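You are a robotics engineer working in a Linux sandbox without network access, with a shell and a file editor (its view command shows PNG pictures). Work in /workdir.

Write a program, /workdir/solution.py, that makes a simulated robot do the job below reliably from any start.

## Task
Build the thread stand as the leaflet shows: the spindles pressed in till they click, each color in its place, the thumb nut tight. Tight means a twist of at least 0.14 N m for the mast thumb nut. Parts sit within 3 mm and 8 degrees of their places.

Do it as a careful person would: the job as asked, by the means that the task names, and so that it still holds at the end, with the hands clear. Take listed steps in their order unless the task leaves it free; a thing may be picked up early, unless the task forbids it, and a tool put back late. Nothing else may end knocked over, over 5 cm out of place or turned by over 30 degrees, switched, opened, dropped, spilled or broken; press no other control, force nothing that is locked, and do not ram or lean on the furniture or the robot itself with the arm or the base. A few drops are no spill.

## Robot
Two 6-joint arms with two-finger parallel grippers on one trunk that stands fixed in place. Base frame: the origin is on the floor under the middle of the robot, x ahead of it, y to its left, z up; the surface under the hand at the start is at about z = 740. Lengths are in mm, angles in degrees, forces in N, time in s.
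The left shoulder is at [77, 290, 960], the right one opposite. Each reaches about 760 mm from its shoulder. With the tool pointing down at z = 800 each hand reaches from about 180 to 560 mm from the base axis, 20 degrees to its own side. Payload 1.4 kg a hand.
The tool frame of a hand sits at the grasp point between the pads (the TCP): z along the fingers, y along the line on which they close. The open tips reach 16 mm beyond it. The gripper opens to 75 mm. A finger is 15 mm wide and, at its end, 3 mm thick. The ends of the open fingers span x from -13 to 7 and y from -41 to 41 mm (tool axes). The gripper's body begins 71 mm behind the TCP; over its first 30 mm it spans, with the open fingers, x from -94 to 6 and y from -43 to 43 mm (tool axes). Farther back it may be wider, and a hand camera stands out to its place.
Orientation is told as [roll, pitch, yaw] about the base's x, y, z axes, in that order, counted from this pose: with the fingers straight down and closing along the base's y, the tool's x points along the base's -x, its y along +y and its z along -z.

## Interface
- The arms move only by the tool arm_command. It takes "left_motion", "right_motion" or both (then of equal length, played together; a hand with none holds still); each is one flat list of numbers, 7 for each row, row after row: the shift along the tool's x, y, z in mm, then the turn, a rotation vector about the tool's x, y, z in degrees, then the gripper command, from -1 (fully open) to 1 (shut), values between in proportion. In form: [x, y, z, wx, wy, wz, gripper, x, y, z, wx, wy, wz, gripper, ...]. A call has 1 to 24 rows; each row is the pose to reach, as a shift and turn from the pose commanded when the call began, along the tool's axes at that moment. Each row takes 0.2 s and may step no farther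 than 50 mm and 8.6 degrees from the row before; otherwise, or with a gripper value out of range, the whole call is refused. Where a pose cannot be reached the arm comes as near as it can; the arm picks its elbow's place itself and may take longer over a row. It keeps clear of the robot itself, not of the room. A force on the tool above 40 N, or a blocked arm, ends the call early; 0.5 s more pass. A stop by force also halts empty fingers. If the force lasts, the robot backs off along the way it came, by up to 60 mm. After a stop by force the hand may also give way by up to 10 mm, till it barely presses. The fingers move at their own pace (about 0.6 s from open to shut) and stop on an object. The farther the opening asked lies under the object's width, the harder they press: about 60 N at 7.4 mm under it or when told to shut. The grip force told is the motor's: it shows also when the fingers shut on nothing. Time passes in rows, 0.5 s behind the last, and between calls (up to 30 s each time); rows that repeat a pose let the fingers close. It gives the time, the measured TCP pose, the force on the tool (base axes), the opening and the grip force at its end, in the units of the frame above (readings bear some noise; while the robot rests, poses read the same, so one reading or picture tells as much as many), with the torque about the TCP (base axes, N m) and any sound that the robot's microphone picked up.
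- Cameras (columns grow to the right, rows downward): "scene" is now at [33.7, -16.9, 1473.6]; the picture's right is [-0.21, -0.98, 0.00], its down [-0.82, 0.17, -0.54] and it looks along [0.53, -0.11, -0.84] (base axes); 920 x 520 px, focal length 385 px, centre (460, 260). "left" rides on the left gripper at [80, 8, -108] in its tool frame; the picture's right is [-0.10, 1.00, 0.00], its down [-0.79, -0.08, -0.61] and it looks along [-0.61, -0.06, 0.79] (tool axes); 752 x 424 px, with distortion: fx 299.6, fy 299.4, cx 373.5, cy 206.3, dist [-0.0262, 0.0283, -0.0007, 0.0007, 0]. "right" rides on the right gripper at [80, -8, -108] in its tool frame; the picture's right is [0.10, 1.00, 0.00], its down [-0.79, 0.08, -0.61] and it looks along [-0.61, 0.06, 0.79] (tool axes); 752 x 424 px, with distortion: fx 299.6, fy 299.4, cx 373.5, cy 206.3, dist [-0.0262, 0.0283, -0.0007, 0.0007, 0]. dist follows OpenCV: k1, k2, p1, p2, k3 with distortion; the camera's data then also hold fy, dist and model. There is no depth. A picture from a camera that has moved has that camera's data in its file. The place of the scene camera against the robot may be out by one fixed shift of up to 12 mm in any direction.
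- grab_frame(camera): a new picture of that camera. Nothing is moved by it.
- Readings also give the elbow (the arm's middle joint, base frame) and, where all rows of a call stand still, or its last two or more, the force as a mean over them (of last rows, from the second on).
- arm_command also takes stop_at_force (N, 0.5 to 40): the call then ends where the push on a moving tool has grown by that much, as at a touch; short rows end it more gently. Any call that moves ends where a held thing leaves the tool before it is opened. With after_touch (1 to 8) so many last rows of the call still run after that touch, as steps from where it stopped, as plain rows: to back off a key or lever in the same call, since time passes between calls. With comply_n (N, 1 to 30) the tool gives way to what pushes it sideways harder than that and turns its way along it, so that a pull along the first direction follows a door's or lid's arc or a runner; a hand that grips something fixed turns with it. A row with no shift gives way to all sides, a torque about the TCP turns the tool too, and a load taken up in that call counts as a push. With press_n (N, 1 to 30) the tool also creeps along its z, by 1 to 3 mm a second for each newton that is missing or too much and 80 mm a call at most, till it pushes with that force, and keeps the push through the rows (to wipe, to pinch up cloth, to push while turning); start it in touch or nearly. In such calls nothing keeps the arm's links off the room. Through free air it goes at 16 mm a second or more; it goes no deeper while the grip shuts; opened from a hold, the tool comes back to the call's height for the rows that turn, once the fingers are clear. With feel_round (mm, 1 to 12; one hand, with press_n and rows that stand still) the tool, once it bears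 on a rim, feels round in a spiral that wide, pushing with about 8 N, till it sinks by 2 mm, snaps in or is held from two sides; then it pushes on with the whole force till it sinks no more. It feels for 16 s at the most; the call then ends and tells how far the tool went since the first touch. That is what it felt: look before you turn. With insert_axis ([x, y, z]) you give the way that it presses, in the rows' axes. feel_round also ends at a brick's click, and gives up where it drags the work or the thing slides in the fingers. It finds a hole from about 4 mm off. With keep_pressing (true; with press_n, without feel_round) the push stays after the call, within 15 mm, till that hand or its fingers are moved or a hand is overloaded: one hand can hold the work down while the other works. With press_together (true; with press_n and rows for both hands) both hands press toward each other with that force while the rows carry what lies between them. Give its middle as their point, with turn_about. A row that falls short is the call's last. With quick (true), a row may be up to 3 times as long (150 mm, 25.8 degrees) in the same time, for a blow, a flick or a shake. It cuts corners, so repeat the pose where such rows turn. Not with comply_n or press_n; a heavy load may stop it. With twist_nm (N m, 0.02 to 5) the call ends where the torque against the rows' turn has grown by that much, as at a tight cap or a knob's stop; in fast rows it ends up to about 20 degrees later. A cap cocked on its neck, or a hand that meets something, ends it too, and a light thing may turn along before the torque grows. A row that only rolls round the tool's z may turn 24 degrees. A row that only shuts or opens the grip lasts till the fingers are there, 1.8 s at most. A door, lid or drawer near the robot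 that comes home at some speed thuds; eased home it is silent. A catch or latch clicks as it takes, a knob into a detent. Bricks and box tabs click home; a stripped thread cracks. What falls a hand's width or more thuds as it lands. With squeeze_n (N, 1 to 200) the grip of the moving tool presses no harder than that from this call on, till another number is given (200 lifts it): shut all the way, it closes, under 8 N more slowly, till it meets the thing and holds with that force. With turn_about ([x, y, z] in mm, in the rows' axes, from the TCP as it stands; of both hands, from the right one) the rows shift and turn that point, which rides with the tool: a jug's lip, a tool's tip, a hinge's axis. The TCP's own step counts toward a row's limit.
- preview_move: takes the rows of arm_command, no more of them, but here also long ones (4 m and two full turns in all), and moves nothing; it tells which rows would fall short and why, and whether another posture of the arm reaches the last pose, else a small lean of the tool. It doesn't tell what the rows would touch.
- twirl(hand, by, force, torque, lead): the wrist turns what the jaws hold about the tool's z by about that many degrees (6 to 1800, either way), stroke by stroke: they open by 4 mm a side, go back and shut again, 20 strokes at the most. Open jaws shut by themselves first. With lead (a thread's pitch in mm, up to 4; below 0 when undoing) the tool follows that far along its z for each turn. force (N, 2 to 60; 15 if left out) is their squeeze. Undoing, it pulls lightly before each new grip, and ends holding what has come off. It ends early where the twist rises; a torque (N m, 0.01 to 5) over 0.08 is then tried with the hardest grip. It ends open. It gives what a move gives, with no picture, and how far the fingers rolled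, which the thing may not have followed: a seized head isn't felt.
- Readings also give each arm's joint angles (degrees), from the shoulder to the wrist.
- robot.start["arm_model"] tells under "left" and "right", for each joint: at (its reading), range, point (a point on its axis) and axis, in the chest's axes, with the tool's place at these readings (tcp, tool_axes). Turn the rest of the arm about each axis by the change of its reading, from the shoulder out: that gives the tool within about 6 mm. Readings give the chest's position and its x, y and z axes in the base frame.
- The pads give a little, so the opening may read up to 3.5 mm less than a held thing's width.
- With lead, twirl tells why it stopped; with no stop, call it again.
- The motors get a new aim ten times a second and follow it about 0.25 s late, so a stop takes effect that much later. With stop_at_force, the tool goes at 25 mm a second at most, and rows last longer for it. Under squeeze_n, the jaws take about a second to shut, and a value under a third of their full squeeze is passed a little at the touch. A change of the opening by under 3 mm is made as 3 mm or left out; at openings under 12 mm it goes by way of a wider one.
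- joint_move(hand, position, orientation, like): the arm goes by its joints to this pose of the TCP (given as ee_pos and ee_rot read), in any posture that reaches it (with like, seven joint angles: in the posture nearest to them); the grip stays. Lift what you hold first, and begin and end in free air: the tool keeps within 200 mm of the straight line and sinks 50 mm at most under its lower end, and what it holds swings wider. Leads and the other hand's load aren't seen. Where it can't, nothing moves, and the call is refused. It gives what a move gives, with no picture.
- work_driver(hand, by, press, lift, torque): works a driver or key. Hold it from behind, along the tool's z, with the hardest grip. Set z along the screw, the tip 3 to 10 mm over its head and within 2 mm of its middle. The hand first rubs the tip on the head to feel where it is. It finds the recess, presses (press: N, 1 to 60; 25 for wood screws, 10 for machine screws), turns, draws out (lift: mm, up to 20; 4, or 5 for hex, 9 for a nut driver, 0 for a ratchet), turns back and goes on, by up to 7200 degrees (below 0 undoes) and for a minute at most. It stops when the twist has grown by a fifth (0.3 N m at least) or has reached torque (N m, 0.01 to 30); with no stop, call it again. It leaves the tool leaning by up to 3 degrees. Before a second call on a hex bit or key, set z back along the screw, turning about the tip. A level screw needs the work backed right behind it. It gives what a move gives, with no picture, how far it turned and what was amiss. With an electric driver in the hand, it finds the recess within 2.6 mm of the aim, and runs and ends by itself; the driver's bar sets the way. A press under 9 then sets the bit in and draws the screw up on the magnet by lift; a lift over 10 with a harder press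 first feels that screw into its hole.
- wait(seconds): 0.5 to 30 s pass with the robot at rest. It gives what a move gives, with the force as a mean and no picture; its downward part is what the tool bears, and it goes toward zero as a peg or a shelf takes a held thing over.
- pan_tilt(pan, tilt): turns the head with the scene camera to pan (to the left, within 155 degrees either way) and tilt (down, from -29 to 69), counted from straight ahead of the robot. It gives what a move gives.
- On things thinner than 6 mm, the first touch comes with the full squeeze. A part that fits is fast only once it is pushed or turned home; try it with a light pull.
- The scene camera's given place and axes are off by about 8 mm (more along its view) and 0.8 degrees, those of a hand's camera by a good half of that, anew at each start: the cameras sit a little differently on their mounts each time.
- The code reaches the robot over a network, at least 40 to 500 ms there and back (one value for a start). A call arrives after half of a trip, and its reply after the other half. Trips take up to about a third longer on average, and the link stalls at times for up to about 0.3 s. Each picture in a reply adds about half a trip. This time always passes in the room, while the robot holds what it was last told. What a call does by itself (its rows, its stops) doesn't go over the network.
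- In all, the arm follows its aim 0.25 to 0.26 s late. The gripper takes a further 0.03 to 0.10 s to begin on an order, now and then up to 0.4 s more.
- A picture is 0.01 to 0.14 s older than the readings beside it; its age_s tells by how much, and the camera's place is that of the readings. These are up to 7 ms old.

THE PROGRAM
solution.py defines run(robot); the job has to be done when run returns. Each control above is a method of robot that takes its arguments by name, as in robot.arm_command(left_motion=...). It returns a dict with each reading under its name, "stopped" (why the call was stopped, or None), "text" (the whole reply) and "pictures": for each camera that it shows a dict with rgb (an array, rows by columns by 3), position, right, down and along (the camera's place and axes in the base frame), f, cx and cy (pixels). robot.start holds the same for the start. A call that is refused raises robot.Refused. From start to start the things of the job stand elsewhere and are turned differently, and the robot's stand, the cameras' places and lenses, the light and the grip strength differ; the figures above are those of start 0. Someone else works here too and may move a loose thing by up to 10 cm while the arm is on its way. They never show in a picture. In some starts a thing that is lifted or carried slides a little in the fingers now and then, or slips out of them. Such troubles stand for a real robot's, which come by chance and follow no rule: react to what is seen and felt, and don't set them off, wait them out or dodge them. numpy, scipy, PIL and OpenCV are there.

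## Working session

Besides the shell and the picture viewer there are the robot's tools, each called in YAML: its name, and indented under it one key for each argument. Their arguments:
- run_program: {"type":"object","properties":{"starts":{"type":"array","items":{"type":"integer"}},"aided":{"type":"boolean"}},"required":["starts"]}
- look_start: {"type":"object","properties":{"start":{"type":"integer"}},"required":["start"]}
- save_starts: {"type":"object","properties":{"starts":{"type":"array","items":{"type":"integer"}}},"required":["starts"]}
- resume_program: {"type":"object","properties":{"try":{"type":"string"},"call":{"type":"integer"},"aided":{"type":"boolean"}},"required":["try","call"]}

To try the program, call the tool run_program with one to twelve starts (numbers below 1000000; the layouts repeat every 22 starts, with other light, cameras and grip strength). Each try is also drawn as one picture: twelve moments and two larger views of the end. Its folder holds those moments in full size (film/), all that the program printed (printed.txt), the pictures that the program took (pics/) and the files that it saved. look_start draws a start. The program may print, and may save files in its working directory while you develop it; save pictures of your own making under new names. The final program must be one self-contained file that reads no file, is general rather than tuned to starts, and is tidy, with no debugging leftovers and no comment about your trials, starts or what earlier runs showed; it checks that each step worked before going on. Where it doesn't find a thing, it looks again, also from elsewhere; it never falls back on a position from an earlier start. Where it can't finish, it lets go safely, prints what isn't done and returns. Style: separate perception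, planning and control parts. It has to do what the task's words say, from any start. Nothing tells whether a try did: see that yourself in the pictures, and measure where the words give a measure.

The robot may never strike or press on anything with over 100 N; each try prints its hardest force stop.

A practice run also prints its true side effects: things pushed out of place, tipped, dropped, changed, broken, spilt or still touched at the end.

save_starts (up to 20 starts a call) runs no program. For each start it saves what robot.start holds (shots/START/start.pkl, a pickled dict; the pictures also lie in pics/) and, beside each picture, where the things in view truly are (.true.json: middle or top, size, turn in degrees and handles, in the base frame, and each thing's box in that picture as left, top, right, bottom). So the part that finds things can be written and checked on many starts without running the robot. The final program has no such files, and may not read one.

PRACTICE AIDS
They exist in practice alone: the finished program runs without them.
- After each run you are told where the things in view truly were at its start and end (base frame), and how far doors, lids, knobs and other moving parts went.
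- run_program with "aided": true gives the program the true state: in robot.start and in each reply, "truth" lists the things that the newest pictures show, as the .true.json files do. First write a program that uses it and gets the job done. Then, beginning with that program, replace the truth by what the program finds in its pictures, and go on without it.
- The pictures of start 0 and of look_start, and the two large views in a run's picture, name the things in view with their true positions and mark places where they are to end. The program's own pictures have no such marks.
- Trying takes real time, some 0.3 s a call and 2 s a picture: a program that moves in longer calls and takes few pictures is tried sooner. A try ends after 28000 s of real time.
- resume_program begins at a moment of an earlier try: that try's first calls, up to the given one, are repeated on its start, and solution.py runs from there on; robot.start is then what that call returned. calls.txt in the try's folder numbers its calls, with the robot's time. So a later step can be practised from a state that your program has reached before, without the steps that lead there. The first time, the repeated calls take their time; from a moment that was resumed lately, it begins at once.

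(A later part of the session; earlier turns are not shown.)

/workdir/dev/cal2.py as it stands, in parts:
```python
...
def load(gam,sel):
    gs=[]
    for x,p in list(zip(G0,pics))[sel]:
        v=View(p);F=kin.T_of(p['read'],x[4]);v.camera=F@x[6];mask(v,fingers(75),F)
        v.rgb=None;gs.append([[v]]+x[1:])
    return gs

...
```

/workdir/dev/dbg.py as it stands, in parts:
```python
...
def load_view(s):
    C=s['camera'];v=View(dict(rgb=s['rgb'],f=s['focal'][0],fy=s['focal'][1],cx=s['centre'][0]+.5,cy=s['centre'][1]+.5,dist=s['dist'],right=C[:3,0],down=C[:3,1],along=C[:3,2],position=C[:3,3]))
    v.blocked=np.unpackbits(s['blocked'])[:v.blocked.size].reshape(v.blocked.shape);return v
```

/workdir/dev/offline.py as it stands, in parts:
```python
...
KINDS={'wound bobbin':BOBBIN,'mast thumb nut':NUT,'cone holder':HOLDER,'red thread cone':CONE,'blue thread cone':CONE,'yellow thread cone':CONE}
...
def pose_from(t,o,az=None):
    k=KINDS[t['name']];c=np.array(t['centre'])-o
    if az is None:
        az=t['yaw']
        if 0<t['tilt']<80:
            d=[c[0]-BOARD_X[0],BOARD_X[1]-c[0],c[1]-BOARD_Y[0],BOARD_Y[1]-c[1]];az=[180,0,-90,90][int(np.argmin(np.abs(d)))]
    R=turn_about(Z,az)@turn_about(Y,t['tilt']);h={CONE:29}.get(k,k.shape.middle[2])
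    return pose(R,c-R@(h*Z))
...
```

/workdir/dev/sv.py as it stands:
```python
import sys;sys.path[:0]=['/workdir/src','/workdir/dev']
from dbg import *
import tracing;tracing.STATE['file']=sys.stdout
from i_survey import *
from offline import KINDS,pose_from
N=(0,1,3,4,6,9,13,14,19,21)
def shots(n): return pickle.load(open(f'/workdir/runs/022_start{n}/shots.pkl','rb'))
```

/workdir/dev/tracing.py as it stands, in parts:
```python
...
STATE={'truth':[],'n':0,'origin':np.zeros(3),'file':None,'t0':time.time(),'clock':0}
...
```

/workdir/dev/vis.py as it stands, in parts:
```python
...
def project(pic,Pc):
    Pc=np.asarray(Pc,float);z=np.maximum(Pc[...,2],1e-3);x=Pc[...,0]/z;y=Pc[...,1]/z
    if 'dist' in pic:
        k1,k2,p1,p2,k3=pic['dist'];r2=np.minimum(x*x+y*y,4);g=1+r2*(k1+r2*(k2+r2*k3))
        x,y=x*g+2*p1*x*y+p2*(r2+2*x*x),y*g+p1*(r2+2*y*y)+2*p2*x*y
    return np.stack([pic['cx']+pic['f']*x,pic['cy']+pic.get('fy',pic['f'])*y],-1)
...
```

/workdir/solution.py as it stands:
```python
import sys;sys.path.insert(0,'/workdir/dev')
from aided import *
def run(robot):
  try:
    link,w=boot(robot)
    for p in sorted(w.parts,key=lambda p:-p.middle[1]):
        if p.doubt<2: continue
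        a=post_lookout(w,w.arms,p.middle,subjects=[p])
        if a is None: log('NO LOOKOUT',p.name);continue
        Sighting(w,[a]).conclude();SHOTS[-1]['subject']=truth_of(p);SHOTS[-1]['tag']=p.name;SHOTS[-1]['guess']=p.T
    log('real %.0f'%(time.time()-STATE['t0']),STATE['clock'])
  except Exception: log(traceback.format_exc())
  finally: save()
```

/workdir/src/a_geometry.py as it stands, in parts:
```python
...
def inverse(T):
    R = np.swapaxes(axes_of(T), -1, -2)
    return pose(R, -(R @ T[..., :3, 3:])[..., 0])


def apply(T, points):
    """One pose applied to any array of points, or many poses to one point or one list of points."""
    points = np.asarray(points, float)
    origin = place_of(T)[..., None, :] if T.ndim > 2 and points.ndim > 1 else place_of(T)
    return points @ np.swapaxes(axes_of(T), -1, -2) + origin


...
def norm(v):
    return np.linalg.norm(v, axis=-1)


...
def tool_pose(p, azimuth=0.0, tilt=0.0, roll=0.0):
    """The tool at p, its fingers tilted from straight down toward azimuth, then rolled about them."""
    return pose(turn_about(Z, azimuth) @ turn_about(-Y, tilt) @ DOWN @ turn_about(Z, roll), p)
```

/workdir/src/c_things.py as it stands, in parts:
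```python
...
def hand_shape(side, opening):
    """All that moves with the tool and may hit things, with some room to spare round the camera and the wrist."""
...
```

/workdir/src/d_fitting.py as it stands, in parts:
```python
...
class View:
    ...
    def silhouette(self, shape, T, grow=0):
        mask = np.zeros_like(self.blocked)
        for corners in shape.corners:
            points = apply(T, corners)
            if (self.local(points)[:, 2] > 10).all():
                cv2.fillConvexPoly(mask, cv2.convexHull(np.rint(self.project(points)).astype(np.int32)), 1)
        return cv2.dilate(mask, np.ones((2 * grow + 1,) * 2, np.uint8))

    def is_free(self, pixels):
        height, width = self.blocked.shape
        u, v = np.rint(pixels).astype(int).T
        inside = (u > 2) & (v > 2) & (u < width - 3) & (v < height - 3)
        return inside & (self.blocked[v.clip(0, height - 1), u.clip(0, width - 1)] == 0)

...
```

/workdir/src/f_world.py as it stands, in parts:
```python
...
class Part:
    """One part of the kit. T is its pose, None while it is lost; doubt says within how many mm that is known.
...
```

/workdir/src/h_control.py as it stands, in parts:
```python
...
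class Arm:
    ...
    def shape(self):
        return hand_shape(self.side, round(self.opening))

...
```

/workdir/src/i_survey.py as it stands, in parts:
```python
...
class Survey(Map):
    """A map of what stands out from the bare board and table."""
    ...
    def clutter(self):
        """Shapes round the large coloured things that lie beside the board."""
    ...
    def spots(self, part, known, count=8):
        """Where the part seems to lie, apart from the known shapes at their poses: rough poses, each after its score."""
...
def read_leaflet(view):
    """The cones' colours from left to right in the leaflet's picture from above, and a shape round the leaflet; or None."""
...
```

```bash
cd /workdir; export OMP_NUM_THREADS=1 OPENBLAS_NUM_THREADS=1; cat > /tmp/a.py <<'E'
import sys;sys.path[:0]=['/workdir/dev']
from sv import *
import time,tracing,io
tracing.STATE['file']=io.StringIO()
cams=pickle.load(open('/tmp/scams.pkl','rb'))
for n in eval(sys.argv[1]):
    S=shots(n);v=load_view(S[0]);C=v.camera;v.camera=cams[n];o=S[1]['origin']
    for side in (1,-1): 
        tool=cams[n]@inverse(C)@tool_pose((220,430*side,1010),25*side);v.blocked|=v.silhouette(hand_shape(side,75),tool,12)
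    sv=Survey(v);order,leaf=read_leaflet(v);fx=[(s,np.eye(4)) for s in [leaf,*sv.clutter()]]
    known=fx+[(BASE,np.eye(4)),(RACK,np.eye(4)),(BEARERS,np.eye(4)),(MAST.shape,MAST_ON_BEARERS),(BAR.shape,BAR_ON_BEARERS)]+[(SPINDLE.shape,T) for T in RACK_SEATS]
    tr=[s['subject'] for s in S[7:] if s.get('subject')]
    known+=[(KINDS[t['name']].shape,pose_from(t,o)) for t in tr if 'bobbin' not in t['name']];c=[np.array(t['centre'])-o for t in tr if 'bobbin' in t['name']][0]
    out=f'{n:2d}'
    for vv in [v]+[load_view(S[i]) for i in (1,2,4,5)]:
        sp=Survey(vv).spots(Part(BOBBIN),known,14);d=[norm((c-apply(T,BOBBIN.shape.middle))[:2]) for s,T in sp]
        k=[i for i in range(len(d)) if d[i]<12];f=[sp[i][0] for i in range(len(d)) if d[i]>=12]
        out+=' | '+('#%d %.2f'%(k[0],sp[k[0]][0]) if k else '-- ----' if vv.is_free(vv.project(c[None]))[0] else 'hidden ')+' f%.2f'%(f[0] if f else 0)
    print(out)
E
python3 /tmp/a.py "N[:5]" > /tmp/o1 & python3 /tmp/a.py "N[5:]" > /tmp/o2; wait; cat /tmp/o1 /tmp/o2
```

```text
 0 | #0 0.25 f0.13 | #0 0.44 f0.24 | #0 0.40 f0.33 | #0 0.37 f0.12 | #1 0.19 f0.27
 1 | #2 0.11 f0.17 | #1 0.16 f0.17 | #1 0.17 f0.18 | #1 0.14 f0.18 | -- ---- f0.15
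 3 | #0 0.35 f0.14 | #0 0.36 f0.21 | #0 0.40 f0.30 | hidden  f0.14 | hidden  f0.08
 4 | #1 0.14 f0.15 | #1 0.22 f0.25 | hidden  f0.33 | hidden  f0.15 | -- ---- f0.13
 6 | #0 0.19 f0.14 | #0 0.35 f0.22 | #0 0.34 f0.20 | #0 0.26 f0.05 | #0 0.40 f0.11
 9 | #0 0.20 f0.12 | #0 0.40 f0.10 | #0 0.38 f0.14 | #0 0.35 f0.07 | #2 0.17 f0.20
13 | #0 0.41 f0.15 | hidden  f0.20 | hidden  f0.40 | #0 0.23 f0.05 | #0 0.43 f0.16
14 | #0 0.30 f0.15 | #0 0.42 f0.25 | #0 0.39 f0.27 | hidden  f0.06 | hidden  f0.17
19 | #0 0.28 f0.13 | #0 0.41 f0.19 | hidden  f0.18 | #0 0.32 f0.08 | #0 0.36 f0.17
21 | #0 0.30 f0.12 | #1 0.18 f0.21 | #2 0.15 f0.32 | hidden  f0.14 | hidden  f0.15
```

```bash
cd /workdir; ls runs | tr '\n' ' '; for r in 020 021; do for d in runs/${r}*; do echo "== $d"; cat $d/solution.py; done; done | head -120; cat dev/lg.sh; dev/lg.sh "021*" "look " 170 | tail -50
```

```text
003_start0 004_start20 005_start20 006_start11 006_start20 006_start7 007_start3 008_start20 009_start20 010_start20 011_start20 012_start20 013_start1 014_start11 015_start11 016_start11 017_start11 018_start11 019_start11 020_start11 021_start11 022_start0 022_start1 022_start13 022_start14 022_start19 022_start21 022_start3 022_start4 022_start6 022_start9 == runs/020_start11
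import sys;sys.path.insert(0,'/workdir/dev')
from aided import *
def tr(): log('   truth',*[f"{t['name'][-4:]} {np.array(t['centre'])-STATE['origin']} y{t['yaw']} t{t['tilt']}" for t in STATE['truth'] if t['name'] in('mast thumb nut','guide bar','thread stand base')])
def run(robot):
  try:
    link,w=restore(robot,'/workdir/runs/019_start11/cp_nut2.pkl');of=lambda k:[p for p in w.parts if p.kind is k]
    n=of(NUT)[0];b=of(BAR)[0];a=[a for a in w.arms if a.held][0];h=other_arm(w,a)
    let_go(a);w.seat(n,Place(at(0,0,13.5),b))
    a,grip,first,last=plan_strokes(w,n);log(a.name,first,last,desc(grip.holding))
    def tools(an): return pose(turn_about(Z,an),place_of(n.T))@grip.holding
    def look():
        Sighting(w,[a]).conclude();n.place.offset=at(0,0,height_over(b.T,n.T));log('   height %.2f'%(n.place.offset[2,3]-8));tr()
    a.open_to(42);travel(w,a,backed(tools(first),BACK_OFF));look();a.glide(tools(first),5.);sq=[25,25,35,50,70]
    for k in range(26):
        look();a.settle(tools(first),1.5,1.5,3);log('start',difference(a.tool,tools(first)))
        an=first+(last-first)*eased(13.7)[:22]
        aims=a.calibration.reading_for(tools(an))
        a.close(sq[0],aims);log('turn',k,sq[0],difference(a.tool,tools(last)),a.push,a.read('ft_torque'),a.opening)
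        if a.read('ft_torque')[2]>.15:
            if len(sq)==5: checkpoint(w,link,'tight')
            sq.pop(0)
        a.open_to(42,aims[::-1])
        if not sq: break
    look();a.glide(backed(a.tool,BACK_OFF));park(w,a);park(w,h)
  except Exception: log(traceback.format_exc())
  finally: save()
== runs/021_start11
import sys;sys.path.insert(0,'/workdir/dev')
from aided import *
def tr(): log('   truth',*[f"{t['name'][-4:]} {np.array(t['centre'])-STATE['origin']} y{t['yaw']} t{t['tilt']}" for t in STATE['truth'] if t['name'] in('mast thumb nut','guide bar','thread stand base')])
def run(robot):
  try:
    link,w=restore(robot,'/workdir/runs/019_start11/cp_nut2.pkl');of=lambda k:[p for p in w.parts if p.kind is k]
    n=of(NUT)[0];b=of(BAR)[0];a=[a for a in w.arms if a.held][0];h=other_arm(w,a)
    let_go(a);w.seat(n,Place(at(0,0,13.5),b))
    a,grip,first,last=plan_strokes(w,n);log(a.name,first,last,desc(grip.holding))
    def tools(an): return pose(turn_about(Z,an),place_of(n.T))@grip.holding
    def look():
        Sighting(w,[a]).conclude();n.place.offset=at(0,0,height_over(b.T,n.T));log('   height %.2f'%(n.place.offset[2,3]-8));tr()
    h=other_arm(w,a);park(w,h);a.open_to(42);travel(w,a,backed(tools(first),BACK_OFF));look();a.glide(tools(first),5.);sq=[25,25,35,50,70]
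    for k in range(26):
        look();a.settle(tools(first),1.5,1.5,3);log('start',difference(a.tool,tools(first)))
        an=first+(last-first)*eased(13.7)[:22]
        aims=a.calibration.reading_for(tools(an))
        a.close(sq[0],aims);log('turn',k,sq[0],difference(a.tool,tools(last)),a.push,a.read('ft_torque'),a.opening)
        if a.read('ft_torque')[2]>.15:
            if len(sq)==5: checkpoint(w,link,'tight')
            sq.pop(0)
        a.open_to(42,aims[::-1])
        if not sq: break
    look();a.glide(backed(a.tool,BACK_OFF));park(w,a);park(w,h)
  except Exception: log(traceback.format_exc())
  finally: save()
#!/bin/bash
# lg.sh [run-glob] [grep -v pattern]
d=$(ls -d /workdir/runs/${1:-*} | tail -1); sed 's/  */ /g; s/\[ /[/g; s/ \]/]/g' $d/log.txt | grep -v "${2:-zzzz}" | cut -c1-${3:-200}
#244 truth bar [5.5 3. 204.] y-96.0 t0 nut [36.5 0. 217.] y-58.0 t0 base [-2.5 0. 20.] y-91.0 t0
#247 start [-1.09 -0.68 0.1 0.16 0.3 0.16]
#248 turn 14 25 [-1.56 -1.01 -0.03 0.5 -0.07 0.8] [0.15 -0.37 -0.13] [0.05 0.01 0.02] 26.9
#250 height 0.95
#250 truth bar [5.5 3. 204.] y-96.0 t0 nut [36.5 0. 217.] y-168.0 t0 base [-2.5 0. 20.] y-91.0 t0
#251 start [-0.24 0.32 1.41 -0.1 0.02 -0.52]
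#252 turn 15 25 [-0.71 -0.81 -3.82 0.91 -0.01 0.72] [-0.2 -0.06 0.63] [-0.04 -0.11 0.06] 26.6
#254 height 0.60
#254 truth bar [5.5 3. 204.] y-96.0 t0 nut [36.5 0. 217.] y83.0 t0 base [-2.5 0. 20.] y-91.0 t0
#257 start [-0.21 -0.78 -6.47 0.45 0.29 0.19]
#258 turn 16 25 [0. -0.37 -0.17 0.51 -0.06 0.7] [-0.09 -0.45 -0.15] [0.03 -0.01 0.03] 26.9
#260 height 0.30
#260 truth bar [5.5 3. 204.] y-96.0 t0 nut [35.5 0. 216.] y-28.0 t0 base [-2.5 0. 20.] y-91.0 t0
#263 start [-0.47 -0.45 0.2 0.11 0.11 -0.19]
#264 turn 17 25 [-0.49 -0.1 0.81 0.6 -0.11 0.99] [0.06 -0.46 -0.23] [-0.02 -0.02 0.06] 26.9
#266 height 0.02
#266 truth bar [5.5 3. 204.] y-97.0 t0 nut [36.5 -1. 216.] y-138.0 t0 base [-2.5 0. 20.] y-91.0 t0
#268 start [0.97 -0.68 -0.36 -0. 0.12 0.03]
#269 turn 18 25 [-0.37 -0.51 -2.83 0.59 0.12 0.56] [-0.19 -0.07 0.45] [0. -0.05 0.01] 26.6
#271 height -0.32
#271 truth bar [5.5 3. 204.] y-97.0 t0 nut [36.5 0. 216.] y112.0 t0 base [-2.5 0. 20.] y-91.0 t0
#272 start [0.81 -1.01 0.99 0.03 -0.07 0.25]
#273 turn 19 25 [-0.19 0.51 -3.01 1.1 0.03 0.73] [-0.16 -0.43 0.38] [-0.05 -0.08 0.19] 26.9
#273 checkpoint tight clock 597.9 real 622
#275 height -0.34
#275 truth bar [5.5 3. 204.] y-98.0 t0 nut [36.5 -1. 215.] y3.0 t0 base [-2.5 0. 20.] y-91.0 t0
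#278 start [0.72 -0.73 -0.86 0.13 -0.02 0.2]
#279 turn 20 25 [-0.58 -0.4 -3.1 0.55 0.25 0.9] [-0.14 -0.15 0.42] [0.07 -0.02 0.22] 26.6
#281 height -0.46
#281 truth bar [5.5 4. 204.] y-98.0 t0 nut [35.5 -1. 215.] y-44.0 t0 base [-2.5 0. 20.] y-91.0 t0
#282 start [0.73 -0.92 1.27 -0.17 -0.05 -0.07]
#283 turn 21 35 [-0.75 1.85 -0.65 1.31 0.37 1.44] [0.21 -1.04 -0.23] [0.07 -0.08 0.29] 26.9
#285 height -0.56
#285 truth bar [5.5 3. 204.] y-98.0 t0 nut [35.5 -1. 215.] y-45.0 t0 base [-2.5 0. 20.] y-91.0 t0
#285 start [-0.39 1.42 0.73 0.11 0.16 -0.77]
#286 turn 22 50 [2.71 9.89 1.38 1.72 0.59 3.1] [0.27 -2.99 -1.07] [0.04 -0.15 0.53] 25.9
#288 height -0.56
#288 truth bar [22.5 59. 203.] y-165.0 t2 nut [30.5 29. 215.] y-119.0 t2 base [23.5 62. 20.] y-161.0 t0
#291 start [0.53 -4.51 -0.12 -0.78 -0.32 -0.45]
#292 turn 23 70 [-2.57 -2.02 1.98 0.19 -0.11 0.68] [0.42 -0.25 -0.47] [0.03 -0.01 0.01] 0.0
#294 height -0.56
#294 truth bar [24.5 54. 204.] y-166.0 t1 nut [31.5 25. 215.] y-119.0 t1 base [23.5 62. 20.] y-161.0 t0
#297 start [2.04 0.04 8.06 -0.23 -1.33 0.06]
#298 turn 24 70 [-2.46 -2.87 1.95 0.42 -0.14 0.27] [0.3 -0.06 -0.37] [0.01 -0.01 0.04] 0.0
#300 height -0.56
#300 truth bar [23.5 54. 204.] y-166.0 t1 nut [31.5 25. 215.] y-119.0 t1 base [23.5 62. 20.] y-161.0 t0
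#303 start [2.62 -0.29 9.82 -0.17 -1.52 0.33]
#304 turn 25 70 [-1.94 -3.45 1.92 0.19 -0.1 0.58] [0.15 0.09 -0.32] [0.01 0.1 0.04] 0.0
#306 height -0.56
#306 truth bar [24.5 54. 204.] y-166.0 t1 nut [32.5 25. 215.] y-119.0 t1 base [23.5 62. 20.] y-161.0 t0
```

```bash
cd /workdir; cat runs/*/log.txt | grep '  ! ' | sed 's/^#[0-9]* *//; s/[0-9.-]\+/N/g' | cut -c1-230 | sort | uniq -c | sort -rn | head -30; cat dev/fake.py
```

```text
      1 ! arm_command heard: snap
"kinematic stand-in for the robot, for catching coding errors"
import sys,os,pickle,cv2
sys.path[:0]=['/workdir/src','/workdir/dev']
import e_calibration,c_things
e_calibration.find_camera_mount=lambda v,side,o:c_things.camera_mount(side)
from offline import *
from scipy.spatial.transform import Rotation
TN={BOBBIN:'wound bobbin',NUT:'mast thumb nut',MAST:'square mast'}
COL={BOBBIN:(120,60,150),NUT:(30,30,30),HOLDER:(235,235,235),SPINDLE:(90,90,90),MAST:(120,120,125),BAR:(230,230,230),'red':(180,30,30),'blue':(30,60,160),'yellow':(200,170,30)}
class Fake:
    class Refused(Exception): pass
    def __init__(s,i):
        s.w,s.o=make(i);s.st=pickle.load(open(f'/workdir/shots/{i}/start.pkl','rb'));s.clock=0;s.held={'left':None,'right':None};s.op={'left':75.,'right':75.}
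        s.T={h:pose(Rotation.from_euler('xyz',s.st[h+'_ee_rot'],degrees=True).as_matrix()@DOWN,s.st[h+'_ee_pos']) for h in s.op};s.aim=dict(s.T);s.W=at(*-s.o);s.heard='';s.start=s.reply()
    def reply(s):
        r=dict(stopped=None,text=s.heard,clock=s.clock,pictures={});s.heard=''
        for h,T in s.T.items(): r.update({h+'_ee_pos':place_of(T).round(1).tolist(),h+'_ee_rot':Rotation.from_matrix(axes_of(T)@DOWN).as_euler('xyz',degrees=True).round(1).tolist(),h+'_grip_width':s.op[h],h+'_grip_force':0,h+'_ft_force':[0,0,0],h+'_ft_torque':[0,0,0]})
        r['truth']=[dict(name=p.colour+' thread cone' if p.colour else TN.get(p.kind,p.name),centre=(apply(p.T,(0,0,29) if p.colour else p.shape.middle)+s.o).round().tolist(),yaw=float(bearing(axis_of(p.T))),tilt=round(float(angle_between(axis_of(p.T),Z)))) for p in s.w.parts]
        return r
    def go(s,h,T):
        s.aim[h]=T
        if s.held[h]:
            p,ih=s.held[h];P=s.W@T@ih;seats=[(BOBBIN_SEAT,{BOBBIN:0}),(MAST_SEAT,{MAST:0,BAR:191,NUT:199})]+[(q,{SPINDLE:0,HOLDER:4,CONE:8}) for q in SPINDLE_SEATS]
            for S,d in seats:
                if p.kind in d and norm((P-S)[:2,3])<25 and P[2,3]<S[2,3]+d[p.kind]:
                    if p.kind is SPINDLE and P[2,3]<S[2,3]-20: s.heard='heard: snap'
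                    T=shifted(T,place_of(S)+d[p.kind]*Z-place_of(P)) if P[2,3]>S[2,3]+d[p.kind]-5 else s.T[h]
            p.T=s.W@T@ih
        s.T[h]=T
    def joint_move(s,hand,position,orientation,like=None):
        s.go(hand,pose(Rotation.from_euler('xyz',orientation,degrees=True).as_matrix()@DOWN,position));s.clock+=2;return s.reply()
    def pan_tilt(s,pan,tilt): return s.reply()
    def wait(s,seconds): return s.reply()
    def arm_command(s,left_motion=None,right_motion=None,**k):
        h='left' if left_motion else 'right';R=np.array(left_motion or right_motion).reshape(-1,7);A=s.aim[h];prev=np.eye(4);assert len(R)<=24
        for r in R:
            D=pose(turn(r[3:6]),r[:3]);d=difference(D,prev);prev=D
            if norm(d[:3])>50 or norm(d[3:])>8.6: raise s.Refused(f'row too long {d}')
            s.go(h,A@D)
        want=(1-R[-1,6])/2*75;s.clock+=.2*len(R)+.5
        if s.held[h] and want>s.op[h]:
            p=s.held[h][0];s.held[h]=None
            if p.kind.round and 5<angle_between(axis_of(p.T),Z)<40: p.T=settled(p,p.T)
        if not s.held[h]:
            s.op[h]=want
            if want<1:
                tool=s.W@s.T[h]
                for p in s.w.parts:
                    if min(p.shape.distance(apply(inverse(p.T),apply(tool,[(0,0,z) for z in range(0,15,2)]))))<2:
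                        g=min(((g,U) for g in p.kind.grips for U in p.kind.turns),key=lambda gu:np.abs(p.T@gu[1]@gu[0].closing-tool)@[30,30,30,1]@np.ones(4))
                        s.held[h]=(p,inverse(tool)@p.T@g[1]@g[0].closing@inverse(g[0].holding));s.op[h]=g[0].width-1
        return s.reply()
    def grab_frame(s,camera):
        if camera=='scene':
            C=at(34,-17,1474)@pose(turn_about(Y,145)@turn_about(Z,-90));pic=dict(rgb=np.zeros((520,920,3),np.uint8),f=385,cx=460,cy=260)
        else: C=s.T[camera]@camera_mount(1 if camera=='left' else -1);pic=dict(rgb=np.zeros((424,752,3),np.uint8),f=299.6,fy=299.4,cx=373.5,cy=206.3,dist=[-.0262,.0283,-.0007,.0007,0])
        pic.update(position=C[:3,3],right=C[:3,0],down=C[:3,1],along=C[:3,2]);v=View(pic);v.camera=s.W@C;im=np.zeros((4*pic['rgb'].shape[0],4*pic['rgb'].shape[1],3),np.uint8);im[:]=(150,160,160)
        its=[(BOARD,np.eye(4),(190,160,110),9e3),(BASE,np.eye(4),(120,170,150),8e3)]+[(p.shape,p.T,COL[p.colour or p.kind],None) for p in s.w.parts]+[(gripper_shape(round(s.op[h])),s.W@s.T[h],(40,40,40),None) for h in s.T]
        faces=[]
        for sh,T,c,d in its:
            for cs,pl in zip(sh.corners,sh.solids):
                P=apply(T,cs);e=apply(inverse(T),v.eye)
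                for n in pl:
                    if n[:3]@e+n[3]>0:
                        F=P[np.abs(cs@n[:3]+n[3])<.05];L=v.local(F)
                        if len(F)>2 and (L[:,2]>5).all(): faces.append((d-cs[:,2].max() if d else norm(P.mean(0)-v.eye),F,np.array(c)*(.75+.25*(axes_of(T)@n[:3])@unit([-.3,.4,1]))))
        for d,F,c in sorted(faces,key=lambda f:-f[0]):
            H=F[cv2.convexHull(v.project(F).astype(np.float32),returnPoints=False).ravel()];H=np.concatenate([np.linspace(a,b,12) for a,b in zip(H,np.roll(H,-1,0))])
            cv2.fillPoly(im,[np.rint((v.project(H)*4+1.5)*16).astype(np.int32)],c.tolist(),8,4)
        pic['rgb']=cv2.resize(im,None,fx=.25,fy=.25,interpolation=cv2.INTER_AREA);r=s.reply();r['pictures']={camera:pic};return r
if __name__=='__main__':
    os.makedirs('/tmp/fake',exist_ok=True);os.chdir('/tmp/fake');sys.path.insert(0,'/workdir');import e_calibration,h_control
    for m in(e_calibration,h_control): m.find_camera_mount=lambda v,side,o:camera_mount(side)
    import solution;solution.run(Fake(int(sys.argv[1])))
```

```bash
cd /workdir; grep -E "truth|turn " runs/021_start11/log.txt | sed 's/  */ /g; s/\[ /[/g; s/ \]/]/g' | cut -c1-150 | head -31; grep -h -i "snap" -B2 -A2 runs/*/log.txt | cut -c1-200; tail -5 runs/021_start11/printed.txt
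```

```text
#173 truth bar [6.5 0. 204.] y-92.0 t0 nut [36.5 0. 222.] y37.0 t0 base [-2.5 0. 20.] y-91.0 t0
#176 truth bar [6.5 0. 204.] y-92.0 t0 nut [36.5 0. 222.] y37.0 t0 base [-2.5 0. 20.] y-91.0 t0
#180 turn 0 25 [-1.72 0.04 -0.69 0.54 0.02 0.57] [0.3 -0.2 0.] [-0.06 -0.02 0.06] 26.6
#182 truth bar [5.5 1. 204.] y-94.0 t0 nut [36.5 -1. 221.] y-73.0 t0 base [-2.5 0. 20.] y-91.0 t0
#186 turn 1 25 [-0.36 0.14 -1.97 1.1 -0.58 0.87] [-0.15 -0.31 0.31] [-0.03 -0.05 0.07] 26.6
#188 truth bar [5.5 1. 204.] y-93.0 t0 nut [36.5 0. 221.] y177.0 t0 base [-2.5 0. 20.] y-91.0 t0
#190 turn 2 25 [-2.3 -1.36 -1.15 0.5 0.1 0.67] [0.21 -0.25 0.07] [0.07 0. 0.06] 26.9
#192 truth bar [5.5 2. 204.] y-94.0 t0 nut [36.5 0. 221.] y68.0 t0 base [-2.5 0. 20.] y-91.0 t0
#195 turn 3 25 [-1.46 -1.73 -2.19 0.56 -0.18 0.49] [-0.05 -0. 0.3] [-0.02 -0.03 0.03] 26.6
#197 truth bar [5.5 2. 204.] y-95.0 t0 nut [36.5 -1. 220.] y-41.0 t0 base [-2.5 0. 20.] y-91.0 t0
#201 turn 4 25 [0.16 0.13 -4.08 1.01 -0.54 0.68] [-0.34 -0.19 0.67] [0.03 -0.13 0.04] 26.9
#203 truth bar [5.5 2. 204.] y-95.0 t0 nut [36.5 -1. 220.] y-152.0 t0 base [-2.5 0. 20.] y-91.0 t0
#206 turn 5 25 [-0.64 -0.94 -0.89 0.61 0.01 0.85] [-0.08 -0.25 0.08] [0.04 0. 0.03] 26.9
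#208 truth bar [5.5 2. 204.] y-96.0 t0 nut [36.5 -1. 220.] y99.0 t0 base [-2.5 0. 20.] y-91.0 t0
#210 turn 6 25 [-0.61 0.3 -5.39 1.14 -0.16 0.79] [-0.26 -0.18 0.86] [0.03 -0.07 0.03] 26.6
#212 truth bar [5.5 3. 204.] y-96.0 t0 nut [36.5 0. 219.] y-9.0 t0 base [-2.5 0. 20.] y-91.0 t0
#216 turn 7 25 [-1.75 -1.28 2. 0.55 -0.3 0.75] [0.26 -0.47 -0.47] [0.04 0.01 0.03] 26.9
#218 truth bar [5.5 2. 204.] y-94.0 t0 nut [36.5 0. 219.] y-119.0 t0 base [-2.5 0. 20.] y-91.0 t0
#220 turn 8 25 [-1.22 -0.34 -1.66 0.6 0.13 0.78] [0.08 -0.15 0.19] [0.05 0.05 0.04] 26.9
#222 truth bar [5.5 3. 204.] y-97.0 t0 nut [36.5 -1. 219.] y131.0 t0 base [-2.5 0. 20.] y-91.0 t0
#224 turn 9 25 [-1.4 -2.14 -0.37 0.38 -0.56 0.56] [-0.03 -0.01 0.06] [-0.05 -0.02 0.04] 26.2
#226 truth bar [5.5 3. 204.] y-96.0 t0 nut [36.5 0. 218.] y22.0 t0 base [-2.5 0. 20.] y-91.0 t0
#228 turn 10 25 [-0.76 -1.64 0.75 0.71 -0.09 0.9] [0.02 -0.25 -0.24] [-0.03 -0.01 0.05] 26.9
#230 truth bar [5.5 2. 204.] y-96.0 t0 nut [36.5 -1. 218.] y-88.0 t0 base [-2.5 0. 20.] y-91.0 t0
#232 turn 11 25 [-1.23 -1.45 -0.49 0.81 -0.02 0.52] [0.04 -0.22 -0.01] [-0.03 -0.02 0.07] 26.9
#234 truth bar [5.5 2. 204.] y-96.0 t0 nut [36.5 -1. 218.] y162.0 t0 base [-2.5 0. 20.] y-91.0 t0
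#238 turn 12 25 [-1.29 -1.89 -2.01 0.81 -0.02 0.52] [-0.09 0.03 0.31] [-0.03 -0.08 0.] 26.2
#240 truth bar [5.5 2. 204.] y-95.0 t0 nut [36.5 0. 218.] y52.0 t0 base [-2.5 0. 20.] y-91.0 t0
#242 turn 13 25 [0.2 0.61 -3.64 1.04 -0.11 0.59] [-0.22 -0.34 0.47] [-0.04 -0.05 0.05] 26.9
#244 truth bar [5.5 3. 204.] y-96.0 t0 nut [36.5 0. 217.] y-58.0 t0 base [-2.5 0. 20.] y-91.0 t0
#248 turn 14 25 [-1.56 -1.01 -0.03 0.5 -0.07 0.8] [0.15 -0.37 -0.13] [0.05 0.01 0.02] 26.9
at [-25.54  75.27  31.34]
look 9 touch left sup 0.64 n 677 [ 0.18  0.33 -0.11  0.01  0.04 -0.01] 0.8s
   #32 t47.1 arm_c l {'press_n': 25, 'feel_round': 4, 'insert_axis': [np.float64(0.4966882787395594), np.float64(0.0013023833260717846), np.float64(0.8679280255645658)]} p[429.6, 5.6, 820.7] F[-0.7, -
at [-20.93  73.38  16.49]
look 10 felt left sup 0.65 n 691 [-0.08 -0.61  1.42 -0.04 -0.04 -0.05] 1.3s
--
look 20 felt left sup 0.61 n 574 [ 0.42 -0.34  1.94 -0.22 -0.18  0.01] 1.1s
truth [(array([-31.5, 252. ,  46. ]), -90.0, 0), (array([-25.5,  -1. ,  49. ]), -106.0, 0), (array([-25.5,  75. ,  48. ]), -98.0, 0)] [(array([ 0.5,  0. , 20. ]), -90.0, 0)]
   #63 t95.4 arm_c l {'stop_at_force': 32} p[430.1, -69.8, 817.8] F[-6.0, 4.5, 14.8] M[-0.1, -0.19, 0.03] w6.8 g51.0 heard: snap
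at [-21.69  -3.49  16.78]
look 21 pushed left sup 0.63 n 573 [ 0.2   0.24  0.76 -0.05 -0.06 -0.04] 0.9s
--
#183   steer off[ 1.27 -0.42 14.68 -0.38 -0.46 -0.24] push[ 0.62 -0.78 -1.44] F[ 1.1 -1.   0.5] w6.6
#184   steer off[-0.05  0.35  9.56 -0.24 -0.05  0.01] push[ 0.3  -0.51 -0.67] F[-2.4  1.9  0.8] w6.6
#185    ! arm_command heard: snap
#185   pressed off[-0.01  0.91 -0.25 -0.17 -0.21 -0.14] push[-1.93  1.56  0.82] F[ 3.3 -3.5  0.5] w7.0 None
#189   look 41 l sup [0.77 0.69] [ 94 336] tw [ 0.    0.02  0.03 -0.02  0.   -0.03] base [-0.77  0.61 -0.19]
```

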